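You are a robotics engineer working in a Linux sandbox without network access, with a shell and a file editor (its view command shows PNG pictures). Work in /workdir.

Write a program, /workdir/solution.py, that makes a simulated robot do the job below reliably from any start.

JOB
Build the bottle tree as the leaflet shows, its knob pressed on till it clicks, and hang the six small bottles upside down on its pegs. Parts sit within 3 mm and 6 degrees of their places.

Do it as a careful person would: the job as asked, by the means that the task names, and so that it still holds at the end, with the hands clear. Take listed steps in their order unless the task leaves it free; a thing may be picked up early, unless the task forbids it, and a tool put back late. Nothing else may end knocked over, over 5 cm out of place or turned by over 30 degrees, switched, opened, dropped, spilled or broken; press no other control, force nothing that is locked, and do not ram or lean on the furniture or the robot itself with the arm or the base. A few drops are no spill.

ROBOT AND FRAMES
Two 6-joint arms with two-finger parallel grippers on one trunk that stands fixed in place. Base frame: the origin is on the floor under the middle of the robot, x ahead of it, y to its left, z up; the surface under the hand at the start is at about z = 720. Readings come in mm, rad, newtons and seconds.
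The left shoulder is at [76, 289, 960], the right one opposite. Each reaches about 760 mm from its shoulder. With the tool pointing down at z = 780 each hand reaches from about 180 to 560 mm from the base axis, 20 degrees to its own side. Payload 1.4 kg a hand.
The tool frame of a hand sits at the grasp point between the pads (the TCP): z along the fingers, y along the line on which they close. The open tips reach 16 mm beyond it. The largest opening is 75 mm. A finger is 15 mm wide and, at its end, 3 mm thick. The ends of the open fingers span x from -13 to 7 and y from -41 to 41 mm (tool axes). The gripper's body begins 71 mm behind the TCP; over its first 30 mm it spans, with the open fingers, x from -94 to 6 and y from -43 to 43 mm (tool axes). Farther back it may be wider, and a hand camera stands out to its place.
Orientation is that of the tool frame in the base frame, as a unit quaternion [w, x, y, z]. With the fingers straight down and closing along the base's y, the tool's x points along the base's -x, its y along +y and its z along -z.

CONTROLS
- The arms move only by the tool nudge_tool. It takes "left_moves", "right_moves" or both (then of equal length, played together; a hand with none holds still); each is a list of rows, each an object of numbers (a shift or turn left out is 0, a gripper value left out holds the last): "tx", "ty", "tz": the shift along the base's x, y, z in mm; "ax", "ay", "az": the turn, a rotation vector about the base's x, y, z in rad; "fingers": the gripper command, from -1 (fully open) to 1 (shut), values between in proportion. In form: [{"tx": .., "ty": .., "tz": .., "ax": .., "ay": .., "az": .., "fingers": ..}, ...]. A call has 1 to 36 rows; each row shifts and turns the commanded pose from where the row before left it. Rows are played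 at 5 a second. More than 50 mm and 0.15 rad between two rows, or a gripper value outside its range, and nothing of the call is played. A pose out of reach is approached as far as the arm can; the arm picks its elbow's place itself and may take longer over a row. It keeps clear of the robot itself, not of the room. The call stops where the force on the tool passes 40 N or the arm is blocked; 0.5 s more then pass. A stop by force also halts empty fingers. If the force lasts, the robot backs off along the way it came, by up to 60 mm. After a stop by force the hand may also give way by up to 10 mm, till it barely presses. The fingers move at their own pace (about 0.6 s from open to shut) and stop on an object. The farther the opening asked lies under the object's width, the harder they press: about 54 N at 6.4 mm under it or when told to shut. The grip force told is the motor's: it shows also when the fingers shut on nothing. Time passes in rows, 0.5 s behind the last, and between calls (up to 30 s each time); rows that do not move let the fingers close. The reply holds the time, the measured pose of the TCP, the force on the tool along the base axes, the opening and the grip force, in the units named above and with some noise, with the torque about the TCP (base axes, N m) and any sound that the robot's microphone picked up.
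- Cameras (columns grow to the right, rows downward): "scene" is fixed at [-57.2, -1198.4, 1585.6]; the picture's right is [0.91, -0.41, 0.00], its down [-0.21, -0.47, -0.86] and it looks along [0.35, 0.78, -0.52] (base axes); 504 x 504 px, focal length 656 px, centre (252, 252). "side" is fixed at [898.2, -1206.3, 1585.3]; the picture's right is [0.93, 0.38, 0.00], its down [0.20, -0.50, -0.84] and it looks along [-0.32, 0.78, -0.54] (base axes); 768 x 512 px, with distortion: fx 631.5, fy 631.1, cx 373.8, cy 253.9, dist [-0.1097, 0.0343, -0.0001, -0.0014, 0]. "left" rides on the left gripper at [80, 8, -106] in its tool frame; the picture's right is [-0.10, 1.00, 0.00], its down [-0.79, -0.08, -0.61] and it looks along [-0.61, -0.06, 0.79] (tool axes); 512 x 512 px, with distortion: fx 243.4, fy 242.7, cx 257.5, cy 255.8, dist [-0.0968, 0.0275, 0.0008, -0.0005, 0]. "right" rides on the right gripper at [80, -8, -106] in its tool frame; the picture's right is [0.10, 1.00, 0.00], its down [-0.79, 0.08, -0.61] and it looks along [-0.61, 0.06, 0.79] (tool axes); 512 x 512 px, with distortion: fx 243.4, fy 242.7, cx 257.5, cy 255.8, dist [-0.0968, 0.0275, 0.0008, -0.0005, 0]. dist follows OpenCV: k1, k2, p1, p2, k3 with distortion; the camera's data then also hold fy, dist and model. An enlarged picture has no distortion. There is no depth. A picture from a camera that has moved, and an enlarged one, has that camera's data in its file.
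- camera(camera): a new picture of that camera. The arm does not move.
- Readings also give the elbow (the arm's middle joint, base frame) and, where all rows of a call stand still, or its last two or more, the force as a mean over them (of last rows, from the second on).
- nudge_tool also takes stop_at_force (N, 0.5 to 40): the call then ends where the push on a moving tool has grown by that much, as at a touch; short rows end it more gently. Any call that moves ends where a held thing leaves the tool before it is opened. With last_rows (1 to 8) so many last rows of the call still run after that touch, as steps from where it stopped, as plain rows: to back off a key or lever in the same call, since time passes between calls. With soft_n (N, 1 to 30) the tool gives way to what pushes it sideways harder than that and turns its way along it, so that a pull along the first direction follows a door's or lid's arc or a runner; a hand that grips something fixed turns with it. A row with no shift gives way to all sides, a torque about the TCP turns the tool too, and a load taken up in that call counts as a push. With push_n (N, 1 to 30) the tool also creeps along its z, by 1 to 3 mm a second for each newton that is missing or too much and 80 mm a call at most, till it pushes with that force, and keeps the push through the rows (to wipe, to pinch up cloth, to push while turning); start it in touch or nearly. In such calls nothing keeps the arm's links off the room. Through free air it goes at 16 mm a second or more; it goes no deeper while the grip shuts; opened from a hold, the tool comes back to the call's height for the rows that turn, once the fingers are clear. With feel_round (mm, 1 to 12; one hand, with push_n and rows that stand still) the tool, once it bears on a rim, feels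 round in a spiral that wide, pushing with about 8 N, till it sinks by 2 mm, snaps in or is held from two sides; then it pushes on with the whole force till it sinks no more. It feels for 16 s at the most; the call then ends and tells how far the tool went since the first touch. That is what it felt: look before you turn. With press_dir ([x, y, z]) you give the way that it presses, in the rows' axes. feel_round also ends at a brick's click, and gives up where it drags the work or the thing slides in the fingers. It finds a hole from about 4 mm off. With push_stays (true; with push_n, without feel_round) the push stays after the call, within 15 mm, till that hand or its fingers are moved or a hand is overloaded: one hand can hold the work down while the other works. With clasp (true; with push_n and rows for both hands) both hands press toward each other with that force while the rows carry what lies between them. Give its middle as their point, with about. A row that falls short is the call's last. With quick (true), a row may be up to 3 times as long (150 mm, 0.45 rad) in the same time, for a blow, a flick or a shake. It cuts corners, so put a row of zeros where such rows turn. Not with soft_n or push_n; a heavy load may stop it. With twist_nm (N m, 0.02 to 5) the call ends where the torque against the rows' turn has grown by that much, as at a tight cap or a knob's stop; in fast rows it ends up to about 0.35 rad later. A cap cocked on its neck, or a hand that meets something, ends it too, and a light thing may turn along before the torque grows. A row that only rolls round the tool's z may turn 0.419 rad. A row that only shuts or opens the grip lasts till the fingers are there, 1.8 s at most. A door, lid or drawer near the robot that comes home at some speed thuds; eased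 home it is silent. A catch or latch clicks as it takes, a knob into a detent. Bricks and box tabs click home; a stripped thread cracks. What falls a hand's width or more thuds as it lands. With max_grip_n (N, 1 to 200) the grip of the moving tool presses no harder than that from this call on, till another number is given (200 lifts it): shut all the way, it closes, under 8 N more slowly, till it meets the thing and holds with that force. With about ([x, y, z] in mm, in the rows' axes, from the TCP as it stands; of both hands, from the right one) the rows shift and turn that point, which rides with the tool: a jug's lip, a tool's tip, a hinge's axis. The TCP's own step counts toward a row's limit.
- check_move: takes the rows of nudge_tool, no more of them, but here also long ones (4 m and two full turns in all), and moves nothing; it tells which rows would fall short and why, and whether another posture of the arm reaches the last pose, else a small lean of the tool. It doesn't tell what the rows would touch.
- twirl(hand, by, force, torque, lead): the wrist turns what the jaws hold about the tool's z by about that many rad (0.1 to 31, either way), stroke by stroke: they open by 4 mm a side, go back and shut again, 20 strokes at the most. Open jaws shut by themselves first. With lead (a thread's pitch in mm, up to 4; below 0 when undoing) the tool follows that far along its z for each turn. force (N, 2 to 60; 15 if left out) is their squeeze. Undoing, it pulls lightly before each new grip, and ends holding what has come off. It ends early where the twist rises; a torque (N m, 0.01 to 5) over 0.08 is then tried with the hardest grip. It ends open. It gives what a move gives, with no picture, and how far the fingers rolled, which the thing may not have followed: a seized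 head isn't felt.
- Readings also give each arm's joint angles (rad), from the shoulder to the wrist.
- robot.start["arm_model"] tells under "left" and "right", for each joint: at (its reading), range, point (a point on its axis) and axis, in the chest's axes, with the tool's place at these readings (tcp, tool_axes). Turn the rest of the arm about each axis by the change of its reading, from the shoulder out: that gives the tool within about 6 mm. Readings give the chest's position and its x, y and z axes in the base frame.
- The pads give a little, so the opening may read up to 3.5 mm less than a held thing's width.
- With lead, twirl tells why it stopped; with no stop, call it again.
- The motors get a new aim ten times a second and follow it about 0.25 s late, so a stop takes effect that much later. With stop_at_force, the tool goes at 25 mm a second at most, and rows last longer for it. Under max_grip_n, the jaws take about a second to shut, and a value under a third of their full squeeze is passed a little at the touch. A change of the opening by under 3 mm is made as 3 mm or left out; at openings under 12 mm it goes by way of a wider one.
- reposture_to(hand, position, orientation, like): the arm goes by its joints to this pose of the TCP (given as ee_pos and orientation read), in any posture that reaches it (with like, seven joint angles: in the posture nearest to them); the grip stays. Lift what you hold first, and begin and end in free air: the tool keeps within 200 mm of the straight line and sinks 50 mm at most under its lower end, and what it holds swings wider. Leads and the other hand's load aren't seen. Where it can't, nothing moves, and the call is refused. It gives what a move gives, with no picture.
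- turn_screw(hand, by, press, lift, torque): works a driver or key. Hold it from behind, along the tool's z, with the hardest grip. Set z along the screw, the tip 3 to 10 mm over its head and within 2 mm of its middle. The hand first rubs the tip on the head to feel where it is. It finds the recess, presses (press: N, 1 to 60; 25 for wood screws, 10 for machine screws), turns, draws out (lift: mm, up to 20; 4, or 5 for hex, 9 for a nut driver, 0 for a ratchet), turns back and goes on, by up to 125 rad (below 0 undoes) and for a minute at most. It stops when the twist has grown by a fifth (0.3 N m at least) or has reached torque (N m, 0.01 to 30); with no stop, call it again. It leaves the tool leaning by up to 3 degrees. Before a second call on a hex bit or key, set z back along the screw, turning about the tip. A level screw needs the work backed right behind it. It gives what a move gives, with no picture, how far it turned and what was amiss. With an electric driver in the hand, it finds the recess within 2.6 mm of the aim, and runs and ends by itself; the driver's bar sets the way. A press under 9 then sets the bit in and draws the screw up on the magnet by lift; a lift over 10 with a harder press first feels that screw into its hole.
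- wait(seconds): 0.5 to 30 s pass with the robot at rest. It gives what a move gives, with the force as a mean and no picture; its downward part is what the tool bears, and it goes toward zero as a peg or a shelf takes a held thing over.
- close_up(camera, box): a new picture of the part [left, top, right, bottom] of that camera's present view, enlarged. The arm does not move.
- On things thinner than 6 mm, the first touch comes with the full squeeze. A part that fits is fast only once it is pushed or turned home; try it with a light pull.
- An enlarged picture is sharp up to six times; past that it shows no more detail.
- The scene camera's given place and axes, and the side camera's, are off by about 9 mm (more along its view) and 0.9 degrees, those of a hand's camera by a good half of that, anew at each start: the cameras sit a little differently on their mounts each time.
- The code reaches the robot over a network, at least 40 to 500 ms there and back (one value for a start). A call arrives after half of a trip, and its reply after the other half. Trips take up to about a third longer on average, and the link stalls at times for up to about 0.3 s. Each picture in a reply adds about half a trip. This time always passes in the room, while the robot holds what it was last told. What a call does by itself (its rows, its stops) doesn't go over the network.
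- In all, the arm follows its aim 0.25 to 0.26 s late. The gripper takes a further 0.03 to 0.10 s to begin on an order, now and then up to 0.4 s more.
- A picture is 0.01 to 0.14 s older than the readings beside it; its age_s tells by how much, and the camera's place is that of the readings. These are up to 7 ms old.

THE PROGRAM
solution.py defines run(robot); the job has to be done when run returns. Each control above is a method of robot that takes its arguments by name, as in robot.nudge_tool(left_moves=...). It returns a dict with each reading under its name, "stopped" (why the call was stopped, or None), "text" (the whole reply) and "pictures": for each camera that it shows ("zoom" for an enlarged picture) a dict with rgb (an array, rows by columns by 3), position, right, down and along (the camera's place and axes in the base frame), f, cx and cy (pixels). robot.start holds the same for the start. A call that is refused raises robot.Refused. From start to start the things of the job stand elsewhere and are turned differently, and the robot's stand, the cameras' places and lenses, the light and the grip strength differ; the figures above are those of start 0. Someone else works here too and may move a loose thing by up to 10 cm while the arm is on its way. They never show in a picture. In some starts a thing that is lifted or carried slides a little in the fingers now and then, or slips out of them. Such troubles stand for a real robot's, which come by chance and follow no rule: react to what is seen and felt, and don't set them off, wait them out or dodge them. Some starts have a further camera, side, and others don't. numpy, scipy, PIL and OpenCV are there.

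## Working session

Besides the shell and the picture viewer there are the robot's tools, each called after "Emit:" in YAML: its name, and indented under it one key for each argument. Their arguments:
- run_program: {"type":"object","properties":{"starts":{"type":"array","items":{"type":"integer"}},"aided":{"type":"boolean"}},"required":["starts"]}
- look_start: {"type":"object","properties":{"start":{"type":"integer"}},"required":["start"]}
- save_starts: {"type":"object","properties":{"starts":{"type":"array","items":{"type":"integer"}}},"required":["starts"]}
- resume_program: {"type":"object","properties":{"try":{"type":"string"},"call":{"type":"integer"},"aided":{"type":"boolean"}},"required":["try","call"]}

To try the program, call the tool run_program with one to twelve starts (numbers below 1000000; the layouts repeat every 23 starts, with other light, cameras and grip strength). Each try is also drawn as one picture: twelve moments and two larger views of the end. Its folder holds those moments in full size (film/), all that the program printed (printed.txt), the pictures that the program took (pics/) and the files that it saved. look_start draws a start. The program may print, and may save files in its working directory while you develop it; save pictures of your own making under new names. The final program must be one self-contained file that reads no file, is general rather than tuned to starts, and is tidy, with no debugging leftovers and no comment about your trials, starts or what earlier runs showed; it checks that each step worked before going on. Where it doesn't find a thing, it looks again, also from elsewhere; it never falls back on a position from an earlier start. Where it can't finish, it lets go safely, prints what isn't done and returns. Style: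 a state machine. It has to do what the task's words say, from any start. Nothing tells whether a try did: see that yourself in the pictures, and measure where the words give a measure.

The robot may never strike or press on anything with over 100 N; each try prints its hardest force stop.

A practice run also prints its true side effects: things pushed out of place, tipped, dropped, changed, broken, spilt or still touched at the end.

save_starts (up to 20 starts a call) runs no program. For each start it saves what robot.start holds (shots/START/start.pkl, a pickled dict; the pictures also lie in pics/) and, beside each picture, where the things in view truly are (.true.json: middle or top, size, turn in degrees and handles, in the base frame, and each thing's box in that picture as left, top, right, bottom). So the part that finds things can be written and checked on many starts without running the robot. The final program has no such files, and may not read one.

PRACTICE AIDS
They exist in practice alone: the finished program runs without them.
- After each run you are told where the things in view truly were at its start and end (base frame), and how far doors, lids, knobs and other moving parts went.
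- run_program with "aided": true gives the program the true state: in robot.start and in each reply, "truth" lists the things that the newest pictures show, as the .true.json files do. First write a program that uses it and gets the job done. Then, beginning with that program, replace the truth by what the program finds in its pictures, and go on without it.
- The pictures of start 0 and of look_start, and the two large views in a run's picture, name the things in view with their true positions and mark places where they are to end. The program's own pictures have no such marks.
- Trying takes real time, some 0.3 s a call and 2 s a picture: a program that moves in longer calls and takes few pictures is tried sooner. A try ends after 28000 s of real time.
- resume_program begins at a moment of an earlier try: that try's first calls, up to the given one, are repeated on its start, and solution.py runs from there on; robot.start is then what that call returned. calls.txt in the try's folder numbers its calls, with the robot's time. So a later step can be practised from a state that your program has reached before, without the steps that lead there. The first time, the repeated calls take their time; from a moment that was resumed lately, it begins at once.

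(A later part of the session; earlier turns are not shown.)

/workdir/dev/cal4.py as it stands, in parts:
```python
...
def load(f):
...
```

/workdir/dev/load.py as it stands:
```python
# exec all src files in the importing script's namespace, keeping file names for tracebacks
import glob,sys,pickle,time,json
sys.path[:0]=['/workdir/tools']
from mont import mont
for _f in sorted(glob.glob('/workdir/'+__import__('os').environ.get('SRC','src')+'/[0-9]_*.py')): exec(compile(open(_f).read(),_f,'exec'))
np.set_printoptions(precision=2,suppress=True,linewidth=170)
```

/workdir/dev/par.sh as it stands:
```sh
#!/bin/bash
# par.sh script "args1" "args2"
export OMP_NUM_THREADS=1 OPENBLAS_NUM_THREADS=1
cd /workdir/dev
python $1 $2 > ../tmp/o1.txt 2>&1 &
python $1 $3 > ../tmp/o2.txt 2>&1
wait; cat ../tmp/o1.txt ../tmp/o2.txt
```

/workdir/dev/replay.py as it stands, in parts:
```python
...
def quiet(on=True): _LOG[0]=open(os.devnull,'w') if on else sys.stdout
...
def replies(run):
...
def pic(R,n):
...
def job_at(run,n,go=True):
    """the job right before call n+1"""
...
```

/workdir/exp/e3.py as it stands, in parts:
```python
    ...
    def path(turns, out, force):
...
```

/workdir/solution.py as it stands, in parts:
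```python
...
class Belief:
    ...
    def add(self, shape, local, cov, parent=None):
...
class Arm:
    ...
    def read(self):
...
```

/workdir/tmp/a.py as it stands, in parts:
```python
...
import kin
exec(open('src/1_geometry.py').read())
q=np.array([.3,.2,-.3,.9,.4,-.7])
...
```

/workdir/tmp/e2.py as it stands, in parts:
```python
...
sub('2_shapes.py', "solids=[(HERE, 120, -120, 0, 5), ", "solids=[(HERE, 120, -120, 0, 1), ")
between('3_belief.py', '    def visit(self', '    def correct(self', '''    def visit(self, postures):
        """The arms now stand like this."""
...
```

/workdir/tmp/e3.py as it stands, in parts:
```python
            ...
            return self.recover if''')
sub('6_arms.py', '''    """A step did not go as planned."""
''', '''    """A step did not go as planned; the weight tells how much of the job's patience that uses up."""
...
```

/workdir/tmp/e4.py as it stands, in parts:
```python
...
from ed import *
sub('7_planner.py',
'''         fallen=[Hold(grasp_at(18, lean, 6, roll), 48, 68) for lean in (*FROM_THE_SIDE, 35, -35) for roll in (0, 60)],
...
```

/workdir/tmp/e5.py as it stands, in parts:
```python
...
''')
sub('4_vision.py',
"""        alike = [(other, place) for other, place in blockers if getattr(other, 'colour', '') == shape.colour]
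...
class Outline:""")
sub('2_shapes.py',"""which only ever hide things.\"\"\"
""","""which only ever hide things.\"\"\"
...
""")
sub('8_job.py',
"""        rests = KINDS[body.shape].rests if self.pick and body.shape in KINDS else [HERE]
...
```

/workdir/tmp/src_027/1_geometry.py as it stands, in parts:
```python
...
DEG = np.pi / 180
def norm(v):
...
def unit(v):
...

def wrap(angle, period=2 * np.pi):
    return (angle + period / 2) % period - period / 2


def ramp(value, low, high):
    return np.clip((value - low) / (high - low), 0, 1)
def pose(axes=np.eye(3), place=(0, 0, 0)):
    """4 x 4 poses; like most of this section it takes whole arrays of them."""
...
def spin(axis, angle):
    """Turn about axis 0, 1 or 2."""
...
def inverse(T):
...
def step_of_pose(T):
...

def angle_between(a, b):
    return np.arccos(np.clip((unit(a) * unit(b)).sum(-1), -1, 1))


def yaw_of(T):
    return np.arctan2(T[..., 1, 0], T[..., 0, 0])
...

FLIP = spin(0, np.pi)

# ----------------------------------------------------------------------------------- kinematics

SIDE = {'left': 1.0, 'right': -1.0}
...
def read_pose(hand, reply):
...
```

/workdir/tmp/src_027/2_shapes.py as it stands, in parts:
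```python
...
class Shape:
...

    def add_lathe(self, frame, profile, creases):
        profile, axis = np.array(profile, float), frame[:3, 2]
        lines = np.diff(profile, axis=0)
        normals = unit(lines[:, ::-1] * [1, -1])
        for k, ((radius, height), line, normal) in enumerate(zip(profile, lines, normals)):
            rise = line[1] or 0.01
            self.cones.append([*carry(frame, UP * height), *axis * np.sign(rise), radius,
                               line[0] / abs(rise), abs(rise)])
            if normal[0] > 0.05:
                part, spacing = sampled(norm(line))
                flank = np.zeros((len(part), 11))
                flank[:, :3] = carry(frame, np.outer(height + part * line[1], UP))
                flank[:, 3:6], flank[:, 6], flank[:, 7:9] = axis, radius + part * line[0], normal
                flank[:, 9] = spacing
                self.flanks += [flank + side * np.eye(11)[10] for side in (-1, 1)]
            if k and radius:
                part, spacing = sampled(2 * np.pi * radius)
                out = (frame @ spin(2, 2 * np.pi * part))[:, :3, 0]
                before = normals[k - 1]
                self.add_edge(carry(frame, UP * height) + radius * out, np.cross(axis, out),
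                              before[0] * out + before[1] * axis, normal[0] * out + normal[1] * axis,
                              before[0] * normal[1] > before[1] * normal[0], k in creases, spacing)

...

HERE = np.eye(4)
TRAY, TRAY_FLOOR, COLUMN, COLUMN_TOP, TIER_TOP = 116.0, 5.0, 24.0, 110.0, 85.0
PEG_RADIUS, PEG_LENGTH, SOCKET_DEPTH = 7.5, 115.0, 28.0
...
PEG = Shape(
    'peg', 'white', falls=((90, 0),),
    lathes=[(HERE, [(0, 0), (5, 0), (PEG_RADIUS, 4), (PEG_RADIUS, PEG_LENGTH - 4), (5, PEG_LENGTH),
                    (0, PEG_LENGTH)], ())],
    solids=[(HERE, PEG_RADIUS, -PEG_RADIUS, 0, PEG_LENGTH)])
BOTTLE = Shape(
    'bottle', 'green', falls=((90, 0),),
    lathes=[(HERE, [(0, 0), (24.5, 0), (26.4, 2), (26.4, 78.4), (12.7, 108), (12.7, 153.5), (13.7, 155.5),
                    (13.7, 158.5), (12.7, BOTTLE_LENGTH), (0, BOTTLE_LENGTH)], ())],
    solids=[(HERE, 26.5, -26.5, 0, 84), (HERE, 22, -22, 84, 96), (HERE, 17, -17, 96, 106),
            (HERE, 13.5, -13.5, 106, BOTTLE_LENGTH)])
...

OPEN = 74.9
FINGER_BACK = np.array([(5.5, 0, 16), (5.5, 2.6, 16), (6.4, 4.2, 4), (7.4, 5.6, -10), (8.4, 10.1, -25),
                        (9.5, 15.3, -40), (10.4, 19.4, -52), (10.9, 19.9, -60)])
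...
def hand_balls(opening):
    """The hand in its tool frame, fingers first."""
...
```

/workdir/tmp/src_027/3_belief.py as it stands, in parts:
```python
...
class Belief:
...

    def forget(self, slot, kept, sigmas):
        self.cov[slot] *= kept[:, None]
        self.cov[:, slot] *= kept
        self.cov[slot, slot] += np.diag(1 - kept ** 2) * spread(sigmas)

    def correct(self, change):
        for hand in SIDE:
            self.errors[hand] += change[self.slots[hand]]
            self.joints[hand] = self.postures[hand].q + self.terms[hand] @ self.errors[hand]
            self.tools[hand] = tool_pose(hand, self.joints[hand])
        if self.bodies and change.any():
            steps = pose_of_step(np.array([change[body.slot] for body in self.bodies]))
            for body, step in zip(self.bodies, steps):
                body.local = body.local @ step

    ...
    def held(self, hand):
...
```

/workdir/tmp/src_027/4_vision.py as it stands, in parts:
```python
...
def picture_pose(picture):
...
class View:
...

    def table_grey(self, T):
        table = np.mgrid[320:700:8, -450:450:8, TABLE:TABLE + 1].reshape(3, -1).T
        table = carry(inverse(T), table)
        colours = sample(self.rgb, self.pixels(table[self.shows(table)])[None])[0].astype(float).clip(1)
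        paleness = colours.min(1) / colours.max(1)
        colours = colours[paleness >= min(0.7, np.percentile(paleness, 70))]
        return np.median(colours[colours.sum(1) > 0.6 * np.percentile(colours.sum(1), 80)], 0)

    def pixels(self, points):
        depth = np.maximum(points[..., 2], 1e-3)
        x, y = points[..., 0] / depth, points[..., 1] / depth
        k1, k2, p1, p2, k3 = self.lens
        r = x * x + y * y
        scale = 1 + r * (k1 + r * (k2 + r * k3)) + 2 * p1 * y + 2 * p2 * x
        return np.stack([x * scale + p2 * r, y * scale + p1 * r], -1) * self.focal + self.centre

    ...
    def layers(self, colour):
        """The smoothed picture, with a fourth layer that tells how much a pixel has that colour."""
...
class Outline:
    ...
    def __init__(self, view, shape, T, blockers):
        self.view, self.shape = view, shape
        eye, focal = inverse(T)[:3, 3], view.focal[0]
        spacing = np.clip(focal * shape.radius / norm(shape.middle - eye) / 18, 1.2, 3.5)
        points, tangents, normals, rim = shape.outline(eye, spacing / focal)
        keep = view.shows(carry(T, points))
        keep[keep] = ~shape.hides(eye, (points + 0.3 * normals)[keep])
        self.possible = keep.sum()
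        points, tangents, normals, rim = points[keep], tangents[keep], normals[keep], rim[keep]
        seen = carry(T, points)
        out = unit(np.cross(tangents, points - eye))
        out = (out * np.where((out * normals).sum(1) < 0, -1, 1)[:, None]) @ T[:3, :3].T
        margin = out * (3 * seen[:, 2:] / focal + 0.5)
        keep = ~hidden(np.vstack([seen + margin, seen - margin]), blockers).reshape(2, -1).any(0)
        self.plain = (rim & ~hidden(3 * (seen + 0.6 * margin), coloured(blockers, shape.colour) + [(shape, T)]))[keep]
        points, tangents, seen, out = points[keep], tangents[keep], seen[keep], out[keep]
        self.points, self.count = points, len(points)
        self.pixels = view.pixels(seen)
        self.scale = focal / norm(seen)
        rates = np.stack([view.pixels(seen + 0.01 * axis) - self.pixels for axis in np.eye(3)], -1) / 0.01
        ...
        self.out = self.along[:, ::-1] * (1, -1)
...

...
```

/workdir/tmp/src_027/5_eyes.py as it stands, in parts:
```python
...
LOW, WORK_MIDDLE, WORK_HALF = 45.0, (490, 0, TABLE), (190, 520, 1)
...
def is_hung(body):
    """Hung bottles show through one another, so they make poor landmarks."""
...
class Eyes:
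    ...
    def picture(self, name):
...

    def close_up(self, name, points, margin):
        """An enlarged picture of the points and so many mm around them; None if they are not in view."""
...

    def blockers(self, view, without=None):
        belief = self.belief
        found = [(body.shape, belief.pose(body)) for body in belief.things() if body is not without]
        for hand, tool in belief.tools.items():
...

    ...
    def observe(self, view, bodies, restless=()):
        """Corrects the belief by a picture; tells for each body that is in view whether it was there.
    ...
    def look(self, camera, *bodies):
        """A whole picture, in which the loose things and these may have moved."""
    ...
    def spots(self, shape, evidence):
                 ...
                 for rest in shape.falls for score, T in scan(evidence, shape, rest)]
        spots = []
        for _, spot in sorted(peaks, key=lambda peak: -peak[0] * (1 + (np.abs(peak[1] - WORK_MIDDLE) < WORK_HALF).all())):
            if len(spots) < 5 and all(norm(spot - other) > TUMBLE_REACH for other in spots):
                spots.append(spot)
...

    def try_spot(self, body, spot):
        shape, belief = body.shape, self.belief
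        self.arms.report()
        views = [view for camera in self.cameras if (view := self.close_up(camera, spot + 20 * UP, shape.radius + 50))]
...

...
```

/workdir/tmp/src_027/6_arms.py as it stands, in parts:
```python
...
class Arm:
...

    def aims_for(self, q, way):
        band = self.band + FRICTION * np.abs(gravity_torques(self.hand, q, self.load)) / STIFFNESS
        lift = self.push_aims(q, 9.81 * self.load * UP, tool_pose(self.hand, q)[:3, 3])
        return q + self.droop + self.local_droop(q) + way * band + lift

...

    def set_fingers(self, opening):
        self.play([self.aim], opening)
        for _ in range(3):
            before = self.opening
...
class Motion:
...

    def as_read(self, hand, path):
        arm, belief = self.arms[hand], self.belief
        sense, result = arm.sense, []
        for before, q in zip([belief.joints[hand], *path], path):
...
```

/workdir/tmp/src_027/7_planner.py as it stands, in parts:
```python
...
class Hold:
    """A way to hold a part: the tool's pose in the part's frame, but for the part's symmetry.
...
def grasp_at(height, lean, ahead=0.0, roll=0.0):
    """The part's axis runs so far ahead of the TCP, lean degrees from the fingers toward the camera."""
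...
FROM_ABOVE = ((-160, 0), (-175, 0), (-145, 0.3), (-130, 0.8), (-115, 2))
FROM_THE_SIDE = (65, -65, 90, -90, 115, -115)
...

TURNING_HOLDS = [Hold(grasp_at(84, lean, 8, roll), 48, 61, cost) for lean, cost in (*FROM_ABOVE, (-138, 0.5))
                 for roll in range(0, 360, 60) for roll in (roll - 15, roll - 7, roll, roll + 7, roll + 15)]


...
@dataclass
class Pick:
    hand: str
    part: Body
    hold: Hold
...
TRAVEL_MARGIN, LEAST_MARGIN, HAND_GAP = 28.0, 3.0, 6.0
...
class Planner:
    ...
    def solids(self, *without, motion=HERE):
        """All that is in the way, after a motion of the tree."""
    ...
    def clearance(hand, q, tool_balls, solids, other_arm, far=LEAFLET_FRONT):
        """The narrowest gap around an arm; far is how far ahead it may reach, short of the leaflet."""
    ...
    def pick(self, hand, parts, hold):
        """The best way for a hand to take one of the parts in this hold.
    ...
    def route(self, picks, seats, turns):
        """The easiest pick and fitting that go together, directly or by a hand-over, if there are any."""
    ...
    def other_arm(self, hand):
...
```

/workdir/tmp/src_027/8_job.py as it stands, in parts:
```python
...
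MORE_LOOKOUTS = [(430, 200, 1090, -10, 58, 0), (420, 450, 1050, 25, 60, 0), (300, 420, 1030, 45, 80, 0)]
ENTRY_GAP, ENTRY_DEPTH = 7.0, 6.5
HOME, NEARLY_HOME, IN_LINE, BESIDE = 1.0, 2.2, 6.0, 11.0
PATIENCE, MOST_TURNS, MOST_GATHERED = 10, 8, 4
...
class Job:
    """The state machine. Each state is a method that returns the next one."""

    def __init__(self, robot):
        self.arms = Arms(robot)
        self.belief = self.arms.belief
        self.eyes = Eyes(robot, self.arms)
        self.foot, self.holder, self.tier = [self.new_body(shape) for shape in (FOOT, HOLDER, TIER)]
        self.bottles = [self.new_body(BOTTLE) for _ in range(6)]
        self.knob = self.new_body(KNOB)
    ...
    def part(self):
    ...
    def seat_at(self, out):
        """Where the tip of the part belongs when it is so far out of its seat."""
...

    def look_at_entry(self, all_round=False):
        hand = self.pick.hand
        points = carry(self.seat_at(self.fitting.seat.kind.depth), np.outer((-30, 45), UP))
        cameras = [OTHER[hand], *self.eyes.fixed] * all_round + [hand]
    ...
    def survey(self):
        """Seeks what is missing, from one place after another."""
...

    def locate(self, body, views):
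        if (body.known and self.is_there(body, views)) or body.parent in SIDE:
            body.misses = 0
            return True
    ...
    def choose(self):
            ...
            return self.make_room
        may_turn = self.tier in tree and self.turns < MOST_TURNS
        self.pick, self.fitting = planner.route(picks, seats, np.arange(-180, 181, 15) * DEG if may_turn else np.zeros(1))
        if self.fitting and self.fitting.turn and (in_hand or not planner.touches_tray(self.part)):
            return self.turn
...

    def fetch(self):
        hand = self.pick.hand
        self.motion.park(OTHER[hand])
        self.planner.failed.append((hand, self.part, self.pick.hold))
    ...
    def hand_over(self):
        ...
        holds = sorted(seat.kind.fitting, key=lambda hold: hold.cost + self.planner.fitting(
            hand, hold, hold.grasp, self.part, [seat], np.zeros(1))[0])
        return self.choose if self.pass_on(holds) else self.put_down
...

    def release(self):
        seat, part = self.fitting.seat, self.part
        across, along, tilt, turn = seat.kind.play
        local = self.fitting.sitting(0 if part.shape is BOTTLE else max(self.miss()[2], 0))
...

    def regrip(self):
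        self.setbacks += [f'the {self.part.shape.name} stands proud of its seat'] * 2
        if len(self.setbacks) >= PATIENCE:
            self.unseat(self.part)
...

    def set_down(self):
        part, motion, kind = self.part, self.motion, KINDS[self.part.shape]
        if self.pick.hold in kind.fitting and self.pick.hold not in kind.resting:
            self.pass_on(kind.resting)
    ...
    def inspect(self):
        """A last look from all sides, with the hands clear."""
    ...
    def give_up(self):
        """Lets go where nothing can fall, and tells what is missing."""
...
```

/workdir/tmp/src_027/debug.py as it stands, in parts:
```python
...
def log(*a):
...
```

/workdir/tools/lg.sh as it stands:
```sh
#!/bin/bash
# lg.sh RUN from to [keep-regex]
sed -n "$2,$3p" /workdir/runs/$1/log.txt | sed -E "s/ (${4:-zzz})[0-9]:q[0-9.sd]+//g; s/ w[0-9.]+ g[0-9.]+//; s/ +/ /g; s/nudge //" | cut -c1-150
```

```bash
cd /workdir && tools/lg.sh 027_start231 580 640 "confirm.*True" | cut -c1-200; echo ------; tools/lg.sh 027_start234 830 880 "confirm.*True" | cut -c1-200
```

```text
 #368 look left f508 foot0:q0.95e(-10,2,-0) tier0:q0.95 knob0:q0.88 peg0:q0.88 peg4:q0.89 peg5:q1.00
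 miss [-0. 0. 0.6 -0.1 -0.1 -0. ] sd [0.1 0.1 0.3]
== choose @368 t513 cpu46 
 #369 look scene f446 foot0:q0.93e(-9,2,-0) hold0:q0.99 bott0:q0.96 bott1:q0.87 bott2:q0.96d3 bott3:q0.81 bott4:q0.98 bott5:q0.91 peg3:q0.43 peg5:q1.0
== fetch @369 t513 cpu47 left bott0
 #370 t518 l12 p[304.2 -36.3 911.9] F[ 4.3 -4.4 -0.4]
 #371 look left f243 foot0:q0.90e(-9,2,-0) tier0:q0.88 bott0:q0.89 bott1:q0.83 bott2:q0.94 bott3:q0.96 bott4:q0.90 bott5:q0.85 knob0:q0.70 peg0:q0.64 
 #372 t520 l7 p[342.5 -73.8 864.9] F[-4.5 3.5 1.6]
 #373 look left f292 bott0:q0.86
 #374 t522 l2 p[343. -72.5 865.2] F[-1.1 0.5 -3.8]
 trim [-1.5 -1.8 2.3 0.1 -0.5 0.3] -> [-0.6 -0.1 1.4 -0.4 0.1 0.5]
 #375 t523 l1 p[343.8 -71.7 865.3] F[ 0.4 -0.5 0. ]
 #376 t525 l7 p[349.4 -78.7 926.1] F[-0.8 0.6 0.5] stopped in row 6 (left hand): the held thing left the tool; the commanded pose is now the measured 
 !! SETBACK a move was cut short (stopped in row 6 (left hand): the held thing left the tool; the commanded pose is now the measured one)
== recover @376 t525 cpu47 
 #377 t526 repos l0 p[349.9 -78.6 926.6] F[-0.6 0.1 -1.2]
 #378 t527 repos r0 p[ 306.6 -333.8 1022.4] F[-0.4 0.3 -2.1]
== choose @378 t527 cpu47 
 #379 look scene f446 foot0:q0.90e(-9,2,-0) hold0:q1.00 tier0:q0.84 bott1:q0.92 bott2:q0.98 bott3:q0.89 bott4:q0.98 bott5:q0.92 knob0:q0.91 peg0:q0.93
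== survey @379 t527 cpu47 
 confirm foot0 True
 confirm hold0 True
 find bott0 True [336.5 -55.8 720.1] yaw -0 up 1.00
 confirm bott1 True
 confirm bott2 True
 confirm bott3 True
 confirm bott4 True
 confirm bott5 True
== choose @383 t527 cpu50 
 #384 look scene f446 foot0:q0.89e(-9,2,-0) hold0:q1.00 tier0:q0.84 bott0:q0.97 bott1:q0.93 bott2:q0.98 bott3:q0.88 bott4:q0.98 bott5:q0.91 knob0:q0.9
== fetch @384 t527 cpu50 left bott0
 #385 t533 l6 p[307.1 -31.2 917.9] F[ 1.6 -3. 0.9]
 #386 look left f243 foot0:q0.89e(-9,2,-0) tier0:q0.89 bott0:q0.88 bott1:q0.84 bott2:q0.93 bott3:q0.93 bott4:q0.91 bott5:q0.88 knob0:q0.74 peg0:q0.65 
 #387 t536 l8 p[342. -69.7 864.6] F[-3.3 3.4 1.2]
 #388 look left f298 bott0:q0.85
 trim [ 0.6 -1.2 0.3 0.3 -0.3 0.3] -> [ 0.6 -1.2 0.3 0.3 -0.3 0.3]
 #389 t537 l1 p[344.1 -72.2 866.9] F[-4.5 4. 0.1]
 #390 t539 l7 p[345.3 -73.2 925.1] F[-0.4 -1.1 -5.5]
== choose @390 t539 cpu50 
== hand_over @390 t539 cpu50 
 #391 t544 l19 p[ 361.9 -52.6 1000.1] F[ 3.1 -4.3 -3. ]
 #392 t549 r22 p[ 342. -212.5 1011.4] F[-0.4 -0.1 2.4]
 #393 look right f243 foot0:q0.91e(-9,2,-0) tier0:q0.81 bott0:q0.91e(-8,3,0) knob0:q0.62 peg1:q0.99 peg2:q0.58 peg3:q0.92 peg4:q0.39 peg5:q0.70s12
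 #394 t552 r8 p[ 356.4 -148.6 985.4] F[-0.7 -2.1 2.1]
 #395 look right f338 bott0:q0.85e(-8,2,0)
 trim [-1.1 0.3 1. -0.1 -0.4 -0.2] -> [-1.1 0.3 1. -0.1 -0.4 -0.2]
 #396 t554 r1 p[ 356.8 -148.1 983.4] F[-1.2 -0.4 3.2]
 #397 t555 l2 p[ 361.2 -52.8 1000. ] F[ 1.1 -1.3 -1.9]
 #398 t556 l1 p[361.4 -52.7 999.9] F[-0.3 -0.9 -0.2]
 #399 t558 l7 p[ 315.5 -0.1 1020.8] F[ 3.1 -3.7 -1.8]
== choose @399 t558 cpu51 
== approach @399 t558 cpu51 right bott0
 #400 t563 l19 p[ 315.4 332.1 1027.9] F[ 0.3 -2.2 -3.2]
 #401 t567 r17 p[ 461.5 -234.8 991.1] F[ 1.2 -2. 1.1]
 #402 look right f243 foot0:q0.94e(-9,3,-0) tier0:q0.79 bott0:q0.86e(-9,2,-1) bott1:q0.90 bott2:q0.86 bott3:q0.79 bott4:q0.97 knob0:q0.60 peg1:q0.93 p
 miss [ -0.2 -2.1 116.6 -0.6 0.6 -0.7] sd [0.7 0.4 0.4]
 #403 t570 r6 p[ 468.2 -225.6 979.8] F[-0.3 -0.3 1.7]
 #407 look left f1331 foot0:q0.88e(-9,2,-0) tier0:q0.97 knob0:q0.84 peg1:q0.96 peg2:q0.97 bott0:q0.85e(-8,2,1)
 #407 look scene f2676 foot0:q0.96e(-9,3,-0) tier0:q0.92 knob0:q0.98s22 peg1:q0.97 peg2:q0.99 peg5:q1.00 bott0:q0.92e(-7,2,1)
 #407 look side f3342 foot0:q0.93e(-9,3,-0) tier0:q0.86 peg1:q0.99 peg5:q0.99 bott0:q0.97e(-7,2,1)
 #407 look right f893 foot0:q0.94e(-9,3,-0) tier0:q0.84 peg0:q1.00 peg1:q0.99s9 bott0:q0.85e(-8,2,1)
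------
== choose @511 t837 cpu64 
 #512 look scene f424 foot0:q0.75e(-1,8,0) hold0:q0.93 tier0:q0.62 bott5:q0.95 knob0:q0.89s16 peg4:q0.95s74
== fetch @512 t837 cpu64 right bott4
 #513 t842 l12 p[ 305.3 322.4 1021.5] F[-1.4 -4. -5.2]
 #514 t845 r11 p[ 335.5 -402.3 897.4] F[0.5 0.9 2.1]
 #515 look right f243 bott4:q0.86 bott5:q0.99
 #516 t848 r7 p[ 386.1 -414.9 849.9] F[-5.2 0.2 1.3]
 #517 look right f285 bott4:q0.86s12
 #518 t850 r2 p[ 386.8 -415.8 848.8] F[-1.9 -0.3 2. ]
 trim [-2.4 0.9 -0.6 0.2 -0.6 0.5] -> [-1.9 0.3 0.4 0.3 -0.6 -1. ]
 #519 t851 r1 p[ 386.6 -416.3 848.7] F[-2.5 -0.1 1.4]
 #520 t854 r7 p[ 393.6 -418.1 905.9] F[ 0.8 -0.5 0.2] stopped in row 6 (right hand): the held thing left the tool; the commanded pose is now the measu
 !! SETBACK a move was cut short (stopped in row 6 (right hand): the held thing left the tool; the commanded pose is now the measured one)
== recover @520 t854 cpu64 
 #521 t855 repos l0 p[ 304.7 322.5 1021.9] F[0.7 0. 0.4]
 #522 t856 repos r0 p[ 394.1 -419. 906.7] F[-0.6 -1.1 -1. ]
== choose @522 t856 cpu64 
 #523 look scene f424 foot0:q0.60e(-0,8,0) hold0:q0.96 tier0:q0.84 bott5:q0.96 knob0:q0.86 peg4:q0.87s65
== survey @523 t856 cpu65 
 confirm foot0 True
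 confirm hold0 True
 find bott4 True [ 386.5 -411.6 720. ] yaw 0 up 1.00
 confirm bott5 True
== choose @527 t856 cpu66 
 #528 look scene f424 foot0:q0.63e(-0,9,0) hold0:q0.97 tier0:q0.84 bott5:q0.91 knob0:q0.86 peg4:q0.54s38
== fetch @528 t856 cpu66 right bott4
 #529 t862 r5 p[ 332.1 -403.1 895.4] F[ 4.3 -0.9 0.7]
 #530 look right f243 bott4:q0.85 bott5:q0.96
 #531 t864 r7 p[ 381.6 -416. 848. ] F[-4.7 -0.5 1.5]
 #532 look right f291 bott4:q0.88s9
 trim [ 0.3 -0.6 -1.7 -0.1 -0.4 0.4] -> [ 0.3 -0.6 -1.7 -0.1 -0.4 0.4]
 #533 t866 r1 p[ 385.3 -417. 850.3] F[-4.4 0.1 0.4]
 #534 t869 r7 p[ 383.8 -415.4 903.6] F[ 0.1 -1.1 -5.4]
== choose @534 t869 cpu66 
== hand_over @534 t869 cpu66 
 #535 t874 r22 p[ 532.8 65.4 1045.8] F[-1.4 -1.2 1.9]
 #536 t879 l20 p[ 517.9 219. 1042.3] F[-6.6 -1.8 0.2]
 #537 look left f243 foot0:q0.99e(-0,9,0) tier0:q0.73s12 bott4:q0.84s13d5e(1,7,-3) knob0:q0.95s34 peg4:q0.95
 #538 t882 l8 p[ 553.8 159.1 1013.1] F[-7.7 0.3 0.5]
 #539 look left f270 bott4:q0.75s10d2e(-0,8,-2)
 #540 t884 l2 p[ 552.2 163.3 1014.5] F[-3.4 -1.3 1.6]
 trim [-2.5 -0.2 3.7 -0. 1. -0.1] -> [ 0.2 0.3 1. -0.1 2.2 0.2]
 #541 t886 l1 p[ 551.4 163.6 1015. ] F[-4.3 -2.7 1.3]
 #542 t887 r2 p[ 535.1 63.1 1046.3] F[ 0.9 0.9 -0.6]
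 #543 t888 r1 p[ 535.2 62.8 1046.3] F[0.5 0.8 0.6]
 #544 t890 r7 p[ 477. 36.4 1071.4] F[6.7 2.7 1.3]
== choose @544 t890 cpu67 
== approach @544 t890 cpu67 left bott4
 #545 t895 r18 p[ 298. -333.8 1016. ] F[4.1 0. 3.5]
 #546 t901 l28 p[ 315.9 -181.6 1091.9] F[-1. 7.9 -6.1]
 #547 look left f243 bott4:q0.78s11d2e(1,1,-1) bott5:q1.00
```

```bash
cd /workdir && cat dev/replay.py && cat > dev/t_chk.py <<'EOF'
from replay import *
quiet()
for run in sys.argv[1:]:
  o=[]
  for l in open(f'/workdir/runs/{run}/log.txt'):
    if l.startswith('== check'):
        n=int(l.split('@')[1].split()[0]);J,_=job_at(run,n,go=False)
        if J.part.shape is not BOTTLE: continue
        before=J.part.local
        f=J.eyes.look(J.pick.hand,J.part).get(J.part);d=step_of_pose(inverse(before)@J.part.local)
        J,_=job_at(run,n,go=False);E=J.eyes
        things=[b for b in J.belief.things() if b is J.part or not is_hung(b)]
        g=E.observe(E.picture(J.pick.hand),things,[b for b in things if b.parent is None]).get(J.part);d2=step_of_pose(inverse(before)@J.part.local)
        o.append(f'{f.quality:.2f}s{f.surprise:.0f}z{d[2]:.0f}'+(f'>{g.quality:.2f}s{g.surprise:.0f}z{d2[2]:.0f}' if abs(d[2]-d2[2])>.01 else ''))
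  print(run,*o,flush=True)
EOF
time dev/par.sh t_chk.py "$(cd runs; echo 026_*)" "$(cd runs; echo 027_*)"
```

```text
import load
exec(compile(open('/workdir/src/debug.py').read(),'/workdir/src/debug.py','exec'),load.__dict__)
load.OVERLAYS=False
from load import *
_LOG,_G=load._LOG,load._G
_LOG[0]=sys.stdout
def quiet(on=True): _LOG[0]=open(os.devnull,'w') if on else sys.stdout
class Done(Exception): pass
def replies(run):
    R=pickle.load(open(f'/workdir/runs/{run}/replies.pkl','rb'))
    files=[f for f in sorted(glob.glob(f'/workdir/runs/{run}/pics/*.png'),key=lambda f:int(os.path.basename(f).split('_')[0])) if not os.path.basename(f).startswith('000')]
    ns=[n for n in sorted(R) if n and isinstance(R[n],dict) and R[n]['pictures']]
    for n,f in zip(ns[::-1],files[::-1]): R[n]['file']=f
    return R
def raw(R,n): return cv2.imread(R[n]['file'])
def pic(R,n):
    (k,p),=R[n]['pictures'].items();return {**p,'rgb':raw(R,n)[...,::-1].copy()}
class Replay:
    class Refused(Exception): pass
    def __init__(s,run,n=0,until=10**6): s.R=replies(run);s.n=n;s.start=s.R[0];s.until=until;s.truth=None
    def __getattr__(s,name):
        def call(**kw):
            if s.n>=s.until or s.n+1 not in s.R: raise Done
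            s.n+=1;r=s.R[s.n]
            if isinstance(r,tuple): raise s.Refused(r[1])
            if r['call'][0]!=name: print('diverged at',s.n,name,r['call'][0]);raise Done
            if r['pictures']: r={**r,'pictures':{k:pic(s.R,s.n) for k in r['pictures']}};s.truth=r.get('truth')
            return r
        return call
def snaps(run): return sorted(int(os.path.basename(f)[:-4]) for f in glob.glob(f'/workdir/runs/{run}/snap/*.pkl'))
def job_at(run,n,go=True):
    """the job right before call n+1"""
    k=max(s for s in snaps(run) if s<=n);r=Replay(run,k,n);J=load_job(f'/workdir/runs/{run}/snap/{k:03d}.pkl',r)
    st=getattr(J,J.debug_state)
    try:
        while st and go and k<n: st=J.step(st) if hasattr(J,'step') else st()
    except Done: pass
    return J,r
Traceback (most recent call last):
  File "/workdir/dev/t_chk.py", line 10, in <module>
    f=J.eyes.look(J.pick.hand,J.part).get(J.part);d=step_of_pose(inverse(before)@J.part.local)
      ~~~~~~~~~~~^^^^^^^^^^^^^^^^^^^^
  File "/workdir/src/5_eyes.py", line 144, in look
    return self.observe(self.picture(camera), things, restless)
                        ~~~~~~~~~~~~^^^^^^^^
  File "/workdir/src/5_eyes.py", line 60, in picture
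    return self.view_of(name, self.robot.camera(camera=name)['pictures'][name])
                              ~~~~~~~~~~~~~~~~~^^^^^^^^^^^^^
  File "/workdir/dev/replay.py", line 23, in call
    if s.n>=s.until or s.n+1 not in s.R: raise Done
                                         ^^^^^^^^^^
replay.Done
Traceback (most recent call last):
  File "/workdir/dev/t_chk.py", line 10, in <module>
    f=J.eyes.look(J.pick.hand,J.part).get(J.part);d=step_of_pose(inverse(before)@J.part.local)
      ~~~~~~~~~~~^^^^^^^^^^^^^^^^^^^^
  File "/workdir/src/5_eyes.py", line 144, in look
    return self.observe(self.picture(camera), things, restless)
                        ~~~~~~~~~~~~^^^^^^^^
  File "/workdir/src/5_eyes.py", line 60, in picture
    return self.view_of(name, self.robot.camera(camera=name)['pictures'][name])
                              ~~~~~~~~~~~~~~~~~^^^^^^^^^^^^^
  File "/workdir/dev/replay.py", line 23, in call
    if s.n>=s.until or s.n+1 not in s.R: raise Done
                                         ^^^^^^^^^^
replay.Done
real	0m1.304s
user	0m1.582s
sys	0m0.222s
```

```bash
cd /workdir && sed -i 's/J,_=job_at(run,n,go=False)/J,r=job_at(run,n,go=False);r.until=10**6/' dev/t_chk.py && time dev/par.sh t_chk.py "$(cd runs; echo 026_*)" "$(cd runs; echo 027_*)"
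```

```text
026_start213 0.94s2z0 0.84s3z0 0.89s1z-0 0.91s21z0 0.84s2z-0 0.82s20z1
026_start230 0.76s4z1 0.91s0z-0 0.78s24z6 0.74s13z2 0.89s2z-0 0.80s10z1
026_start232 0.83s4z1 0.83s3z0 0.90s3z0 0.90s19z2 0.86s18z5 0.88s1z0
026_start233 0.76s9z1 0.80s0z0 0.86s1z0 0.77s16z2 0.82s12z-1 0.73s7z3
026_start235 0.78s3z1 0.82s1z-0 0.80s15z6>0.74s27z5 0.86s21z1 0.83s7z-1 0.77s7z1
026_start238 0.84s5z1 0.78s2z1 0.70s2z1 0.80s25z2 0.81s1z1 0.87s2z-0
026_start240 0.80s7z1 0.76s26z5 0.90s1z0 0.82s22z2 0.88s6z-1 0.71s9z0
026_start248 0.92s2z0 0.84s1z0 0.76s3z-0 0.67s16z2 0.78s4z-1 0.78s7z-0
027_start231 0.93s2z1 0.82s6z0 0.80s0z-0 0.69s14z2 0.74s13z4 0.82s5z0
027_start234 0.89s3z0 0.79s4z-0 0.85s1z-0 0.85s24z1 0.78s4z-0 0.80s5z-0
027_start237 0.88s5z0 0.80s19z1 0.89s0z0 0.73s11z1 0.69s11z2 0.78s17z0
027_start239 0.89s1z0 0.84s1z0 0.84s10z1 0.95s22z2 0.94s11z1 0.64s12z3
027_start241 0.80s5z2 0.71s9z1 0.82s1z0 0.83s27z2 0.72s12z-1 0.72s8z1
027_start242 0.94s3z1 0.83s1z1 0.74s10z2 0.74s12z2 0.73s6z-1 0.82s15z1
027_start244 0.73s3z0 0.75s3z1 0.93s1z0 0.85s22z1 0.84s8z-0 0.86s7z0
027_start245 0.85s5z0 0.87s4z1 0.75s13z-0 0.68s11z2 0.78s1z-0 0.76s20z0
real	0m40.455s
user	1m6.170s
sys	0m1.428s
```

```bash
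cd /workdir && cat tools/build.py && python tools/build.py && (python -m pyflakes solution.py 2>&1 | head; python - <<'EOF'
import ast,re,collections
src=open('/workdir/solution.py').read();t=ast.parse(src)
words=collections.Counter(re.findall(r'\w+',src))
names=set()
for n in ast.walk(t):
    if isinstance(n,(ast.FunctionDef,ast.ClassDef)): names.add(n.name)
    if isinstance(n,ast.Name) and isinstance(n.ctx,ast.Store): names.add(n.id)
    if isinstance(n,ast.Attribute) and isinstance(n.ctx,ast.Store): names.add(n.attr)
print('unused',[n for n in names if words[n]<2])
for f in ast.walk(t):
    if isinstance(f,ast.FunctionDef):
        st={n.id for n in ast.walk(f) if isinstance(n,ast.Name) and isinstance(n.ctx,ast.Store)}|{a.arg for a in f.args.args}
        ld={n.id for n in ast.walk(f) if isinstance(n,ast.Name) and isinstance(n.ctx,ast.Load)}
        if st-ld-{'_','self'}: print(f.name,st-ld-{'_','self'})
L=src.split('\n');print(collections.Counter(min(len(l)//10*10,130) for l in L if len(l)>100))
for i,l in enumerate(L):
    if len(l)>120: print(i+1,len(l),l.strip())
fs=[f for f in ast.walk(t) if isinstance(f,ast.FunctionDef)]
print(len(fs),sum(bool(ast.get_docstring(f)) for f in fs),sorted((f.end_lineno-f.lineno,f.name) for f in fs)[-8:])
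print([f.name for f in fs if not ast.get_docstring(f) and f.end_lineno-f.lineno>5])
EOF
)
```

```text
import glob,sys
def source(debug=False,upto='9'):
    files=[f for f in sorted(glob.glob('/workdir/src/[0-9]_*.py')) if f.split('/')[-1][0]<=upto]
    s=''.join(open(f).read().rstrip('\n')+'\n\n\n' for f in files)
    if debug: s+=open('/workdir/src/debug.py').read()
    return s.rstrip('\n')+'\n'
if __name__=='__main__':
    s=source('debug' in sys.argv[1:])
    for extra in sys.argv[1:]:
        if extra.endswith('.py'): s+='\n\n'+open(extra).read()
    compile(s,'solution.py','exec');open('/workdir/solution.py','w').write(s);print(s.count('\n'),'lines')
2632 lines
python3.13: No module named pyflakes
unused ['angle_between', 'wrap', 'possible']
Counter({100: 117, 110: 70, 120: 10})
368 122 lathes=[(HERE, [(0, 0), (15, 0), (12.6, 20), (20, 24), (20, 31), (19.3, 33), (17.8, 34.8), (15.4, 36), (0, 36)], ())],
849 123 coloured_views = [(view, T, np.dstack([view.layers(shape.colour)[..., 3] * free, free])) for view, T, free in evidence]
1077 121 rays = view.rays((np.mgrid[:rows, :columns].reshape(2, -1).T[:, ::-1] + 0.5) * view.size / (columns, rows) - 0.5)
1195 122 for _, spot in sorted(peaks, key=lambda peak: -peak[0] * (1 + (np.abs(peak[1] - WORK_MIDDLE) < WORK_HALF).all())):
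1567 128 fallen=[Hold(grasp_at(16, lean, 6, roll), 48, 68) for lean in (*FROM_THE_SIDE, 35, -35) for roll in range(0, 120, 20)],
1786 121 self.clearance(hand, q[k, s, 4], balls, others[k], other_arm, far), max(view, LEAST_MARGIN + 0.1))
1976 129 gaps = self.clearance(hand, q[..., 0, :], hand_balls(opening), self.solids(self.belief.held(hand)), self.other_arm(hand))
2237 127 return min(self.belief.things(PEG), key=lambda peg: norm((self.belief.pose(peg) - self.seat_at(-SOCKET_DEPTH))[:3, 3]))
2374 122 self.pick, self.fitting = planner.route(picks, seats, np.arange(-180, 181, 15) * DEG if may_turn else np.zeros(1))
248 132 [(28, 'turning'), (29, 'match'), (29, 'pick'), (29, 'take'), (37, 'choose'), (37, 'scan'), (42, 'meeting'), (55, 'way_within')]
['__init__', 'add_lathe', '__init__', 'correct', '__init__', 'table_grey', 'pixels', '__init__', '__init__', 'blockers', 'try_spot', 'set_fingers', 'as_read', '__init__', 'look_at_entry', 'locate', 'fetch', 'release', 'regrip', 'set_down', 'gap', 'gap']
```

```bash
cd /workdir && export OMP_NUM_THREADS=1 OPENBLAS_NUM_THREADS=1 && grep -ln "wrap(\|angle_between(" dev/t_all.py dev/t_synth.py dev/t_plan.py src/debug.py exp/d.py exp/r.py; python - <<'EOF'
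import sys
sys.path.insert(0,'tools'); from ed import *
sub('1_geometry.py',
'''def wrap(angle, period=2 * np.pi):
    return (angle + period / 2) % period - period / 2


''','',
'''def angle_between(a, b):
    return np.arccos(np.clip((unit(a) * unit(b)).sum(-1), -1, 1))


''','',
'''FLIP = spin(0, np.pi)

''','''HERE, FLIP = np.eye(4), spin(0, np.pi)


''')
sub('2_shapes.py',
'''HERE = np.eye(4)
''','''# The parts, each in its own frame with z up along its axis.
''',
'''OPEN = 74.9
''','''# The hand in its tool frame, and the links in theirs. A ball is a row of centre and radius.
OPEN = 74.9
''',
'''(20, 31), (19.3, 33), (17.8, 34.8), (15.4, 36), (0, 36)], ())],
''','''(20, 31), (19.3, 33), (17.8, 34.8), (15.4, 36),
                    (0, 36)], ())],
''',
'''    def add_lathe(self, frame, profile, creases):
''','''    def add_lathe(self, frame, profile, creases):
        """Each piece of a turned profile gives a cone that hides, two flanks that show, and a round edge."""
''')
sub('3_belief.py',
'''    def correct(self, change):
''','''    def correct(self, change):
        """Adds a change of all errors to the joints and bodies."""
''',
'''    def forget(self, slot, kept, sigmas):
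''','''    def forget(self, slot, kept, sigmas):
        """Keeps a share of what is known about some errors; the rest is as doubtful as the sigmas."""
''')
sub('4_vision.py',
'''        self.possible = keep.sum()
''','',
'''    def table_grey(self, T):
''','''    def table_grey(self, T):
        """The usual colour of what is pale and bright where the table is."""
''',
'''    def pixels(self, points):
''','''    def pixels(self, points):
        """Where points of the camera's frame show through its lens."""
''',
'''    coloured_views = [(view, T, np.dstack([view.layers(shape.colour)[..., 3] * free, free])) for view, T, free in evidence]
''','''    coloured_views = [(view, T, np.dstack([view.layers(shape.colour)[..., 3] * free, free]))
                      for view, T, free in evidence]
''')
sub('5_eyes.py',
'''        rays = view.rays((np.mgrid[:rows, :columns].reshape(2, -1).T[:, ::-1] + 0.5) * view.size / (columns, rows) - 0.5)
''','''        cells = np.mgrid[:rows, :columns].reshape(2, -1).T[:, ::-1]
        rays = view.rays((cells + 0.5) * view.size / (columns, rows) - 0.5)
''',
'''        spots = []
        for _, spot in sorted(peaks, key=lambda peak: -peak[0] * (1 + (np.abs(peak[1] - WORK_MIDDLE) < WORK_HALF).all())):
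''','''        peaks.sort(key=lambda peak: -peak[0] * (1 + (np.abs(peak[1] - WORK_MIDDLE) < WORK_HALF).all()))
        spots = []
        for _, spot in peaks:
''',
'''    def blockers(self, view, without=None):
''','''    def blockers(self, view, without=None):
        """The shapes of all things and of the arms, with their poses in the camera's frame."""
''',
'''    def try_spot(self, body, spot):
''','''    def try_spot(self, body, spot):
        """The best trial of a part that lies anyhow about a spot, in close-ups from all cameras."""
''')
sub('6_arms.py',
'''    def set_fingers(self, opening):
''','''    def set_fingers(self, opening):
        """Returns when the fingers are there, or have stopped on something."""
''',
'''    def as_read(self, hand, path):
''','''    def as_read(self, hand, path):
        """What the joints will read along a path of true angles."""
''',
'''    def aims_for(self, q, way):
''','''    def aims_for(self, q, way):
        """The aims that bring the joints to rest at q when they come that way, from -1 to 1."""
''')
sub('7_planner.py',
'''         fallen=[Hold(grasp_at(16, lean, 6, roll), 48, 68) for lean in (*FROM_THE_SIDE, 35, -35) for roll in range(0, 120, 20)],
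''','''         fallen=[Hold(grasp_at(16, lean, 6, roll), 48, 68)
                 for lean in (*FROM_THE_SIDE, 35, -35) for roll in range(0, 120, 20)],
''',
'''                       self.clearance(hand, q[k, s, 4], balls, others[k], other_arm, far), max(view, LEAST_MARGIN + 0.1))
''','''                       self.clearance(hand, q[k, s, 4], balls, others[k], other_arm, far),
                       max(view, LEAST_MARGIN + 0.1))
''',
'''        gaps = self.clearance(hand, q[..., 0, :], hand_balls(opening), self.solids(self.belief.held(hand)), self.other_arm(hand))
''','''        solids = self.solids(self.belief.held(hand))
        gaps = self.clearance(hand, q[..., 0, :], hand_balls(opening), solids, self.other_arm(hand))
''',
'''class Pick:
''','''class Pick:
    """A hand's hold on a part; grasp is that of the hold, spun about the part's axis."""
''',
'''TURNING_HOLDS = [Hold(grasp_at(84, lean, 8, roll), 48, 61, cost) for lean, cost in (*FROM_ABOVE, (-138, 0.5))
                 for roll in range(0, 360, 60) for roll in (roll - 15, roll - 7, roll, roll + 7, roll + 15)]
''','''TURNING_HOLDS = [Hold(grasp_at(84, lean, 8, roll + more), 48, 61, cost) for lean, cost in (*FROM_ABOVE, (-138, 0.5))
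                 for roll in range(0, 360, 60) for more in (-15, -7, 0, 7, 15)]
''')
sub('8_job.py',
'''    """The state machine. Each state is a method that returns the next one."""
''','''    """The state machine. Each state is a method that returns the next one.

    At first: begin, survey. At last: inspect. In between, choose leads to each of these and back:
      to get a part:            fetch, hand_over, and if need be gather, turn, make_room, put_down;
      to set it on the tree:    approach, enter, feed, press, release, check, and if need be regrip.
    A setback in any state leads to recover, and too many of them at one part lead to give_up.
    """
''',
'''        return min(self.belief.things(PEG), key=lambda peg: norm((self.belief.pose(peg) - self.seat_at(-SOCKET_DEPTH))[:3, 3]))
''','''        bottom = self.seat_at(-SOCKET_DEPTH)
        return min(self.belief.things(PEG), key=lambda peg: norm((self.belief.pose(peg) - bottom)[:3, 3]))
''',
'''        may_turn = self.tier in tree and self.turns < MOST_TURNS
        self.pick, self.fitting = planner.route(picks, seats, np.arange(-180, 181, 15) * DEG if may_turn else np.zeros(1))
''','''        may_turn = self.tier in tree and self.turns < MOST_TURNS
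        self.pick, self.fitting = planner.route(picks, seats, ANY_TURN if may_turn else NO_TURN)
''',
'''[seat], np.zeros(1))[0])''','''[seat], NO_TURN)[0])''',
'''ENTRY_GAP, ENTRY_DEPTH =''','''ANY_TURN, NO_TURN = np.arange(-180, 181, 15) * DEG, np.zeros(1)
ENTRY_GAP, ENTRY_DEPTH =''',
'''    def look_at_entry(self, all_round=False):
''','''    def look_at_entry(self, all_round=False):
        """Takes in close-ups of the place where the part meets its seat."""
''',
'''    def locate(self, body, views):
''','''    def locate(self, body, views):
        """Whether the views show a thing, where it was or else anywhere."""
''',
'''    def fetch(self):
''','''    def fetch(self):
        """Takes the part and lifts it. A pick that fails is ranked lower the next time."""
''',
'''    def release(self):
''','''    def release(self):
        """Leaves the part on its seat and draws the hand back."""
''',
'''    def regrip(self):
''','''    def regrip(self):
        """Takes hold of a part that is not quite home, to press it again."""
''',
'''    def set_down(self):
''','''    def set_down(self):
        """Lowers the part onto a free spot, from a hold in which it can rest there."""
''')
EOF
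cat > dev/t_same.py <<'EOF'
# the plain build replayed on a recorded run: must make the same calls
import sys,pickle,numpy as np,importlib.util,time
from replay import replies,pic
spec=importlib.util.spec_from_file_location('sol','/workdir/solution.py');sol=importlib.util.module_from_spec(spec);sys.modules['sol']=sol;spec.loader.exec_module(sol)
def flat(x): return [v for k in sorted(x) for v in flat(x[k])] if isinstance(x,dict) else [v for y in x for v in flat(y)] if isinstance(x,(list,tuple)) else [] if isinstance(x,str) else [x]
class Stop(BaseException): pass
for run in sys.argv[1:]:
    R=replies(run);n=[0];worst=[0]
    class Rb:
        start=R[0]
        class Refused(Exception): pass
        def __getattr__(s,name):
            def call(**kw):
                n[0]+=1;r=R[n[0]];a,b=flat(kw),flat(r['call'][1])
                if r['call'][0]!=name or len(a)!=len(b) or (a and np.abs(np.subtract(a,b)).max()>1.5): raise Stop
                if a and name!='close_up': worst[0]=max(worst[0],np.abs(np.subtract(a,b)).max())
                return {k:v for k,v in {**r,'pictures':{k:pic(R,n[0]) for k in r['pictures']}}.items() if k not in('truth','call')}
            return call
    t=time.time()
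    try: sol.run(Rb())
    except Stop: print('diverged')
    print(run,n[0],'of',max(R),'worst',worst[0],'%.0fs'%(time.time()-t))
EOF
python tools/build.py && time dev/par.sh t_same.py 027_start231 027_start241
```

```text
2657 lines
diverged
027_start231 19 of 702 worst 0 13s
diverged
027_start241 19 of 711 worst 0 14s
real	0m14.644s
user	0m27.355s
sys	0m0.330s
```

```bash
cd /workdir && export OMP_NUM_THREADS=1 OPENBLAS_NUM_THREADS=1 && sed -i 's/>1.5): raise Stop/>1.5): print(name,str(kw)[:200],str(r["call"])[:200]);raise Stop/' dev/t_same.py && cd dev && python t_same.py 027_start231
```

```text
nudge_tool {'left_moves': [{'tx': -1.9091845765561857, 'ty': 5.26661259855814, 'tz': -2.5758029833973524, 'ax': 0.01575618324529477, 'ay': 0.030442628559942737, 'az': 0.04489897567202811}, {'tx': 5.1686519814315 ('nudge_tool', {'left_moves': [{'tx': -1.9091845765561857, 'ty': 5.26661259855814, 'tz': -2.5758029833973524, 'ax': 0.01575618324529477, 'ay': 0.030442628559942737, 'az': 0.04489897567202811}, {'tx': 
diverged
027_start231 19 of 702 worst 0 13s
```

```bash
cd /workdir/dev && export OMP_NUM_THREADS=1 OPENBLAS_NUM_THREADS=1 && cat > /tmp/c.py <<'EOF'
import sys; sys.path.insert(0,'/workdir/dev')
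from replay import *
D=[]
for run in sorted(glob.glob('/workdir/runs/02[67]_*')):
    R=pickle.load(open(run+'/replies.pkl','rb'));last=R[0]
    M={h:inverse(read_pose(h,R[0]))@picture_pose(R[0]['pictures'][h]) for h in SIDE}
    for n in sorted(R)[1:]:
        r=R[n]
        if not isinstance(r,dict): continue
        if 'left_ee_pos' in r: last=r;continue
        h=r['call'][1]['camera']
        if h in SIDE:
            (p,)=r['pictures'].values()
            d=step_of_pose(inverse(read_pose(h,last))@picture_pose(p)@inverse(M[h]));D.append((norm(d[:3]),norm(d[3:])*1000))
D=np.array(D);np.set_printoptions(precision=2);print(len(D),np.percentile(D,[10,50,90,99,99.9,100],axis=0).T)
EOF
python /tmp/c.py; ../tools/lg.sh 027_start231 22 36 2>/dev/null | cut -c1-150 || true
```

```text
3430 [[ 0.24  0.58  2.03  4.57  6.15  9.59]
 [ 1.28  3.09  9.96 19.04 23.72 31.7 ]]
 #16 t30 r9 p[ 315.3 -333.4 1020.7] F[3.2 0.6 3.6]
 #17 t34 l13 p[609. 222.7 843.6] F[-8.1 0.7 0.9]
 #18 look left f243 foot0:q0.79e(-11,2,-1) hold0:q0.93 tier0:q0.90 bott1:q0.55 bott2:q0.85 bott3:q0.67 bott4:q0.83 knob0:q0.96 peg4:q0.94
 #19 t37 l7 p[646. 178.2 810.8] F[-8.1 1.3 1.2]
 #20 look left f415 tier0:q0.89
 #21 t38 l2 p[646.2 176.7 812.9] F[-4.5 -0.3 -0.2]
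 trim [ 2.1 1.1 -0.1 -0.3 -0. -0. ] -> [ 0.1 -0.2 0.1 0.4 -0.6 0.6]
 #22 t40 l1 p[645.3 176.3 812.8] F[-5.1 0.8 0.1]
 #23 t42 l7 p[645.3 178.4 865.3] F[-0.2 -0.4 -4.8]
== choose @23 t42 cpu13 
== approach @23 t42 cpu13 left tier0
 #24 t45 l13 p[541. -60.2 969.8] F[-9.1 6.1 -3.9]
 #25 look left f243 foot0:q0.88e(-11,1,-1) tier0:q0.86d2e(-2,3,-6) bott1:q0.92 bott3:q0.95 bott4:q0.71d2 bott5:q0.80
 miss [-0.1 0. 48. 0.7 -0.8 -0.1] sd [1.7 1.3 1.4]
 #26 t48 l6 p[542.8 -59.5 956.6] F[ 9.9 -6.1 0.7]
```

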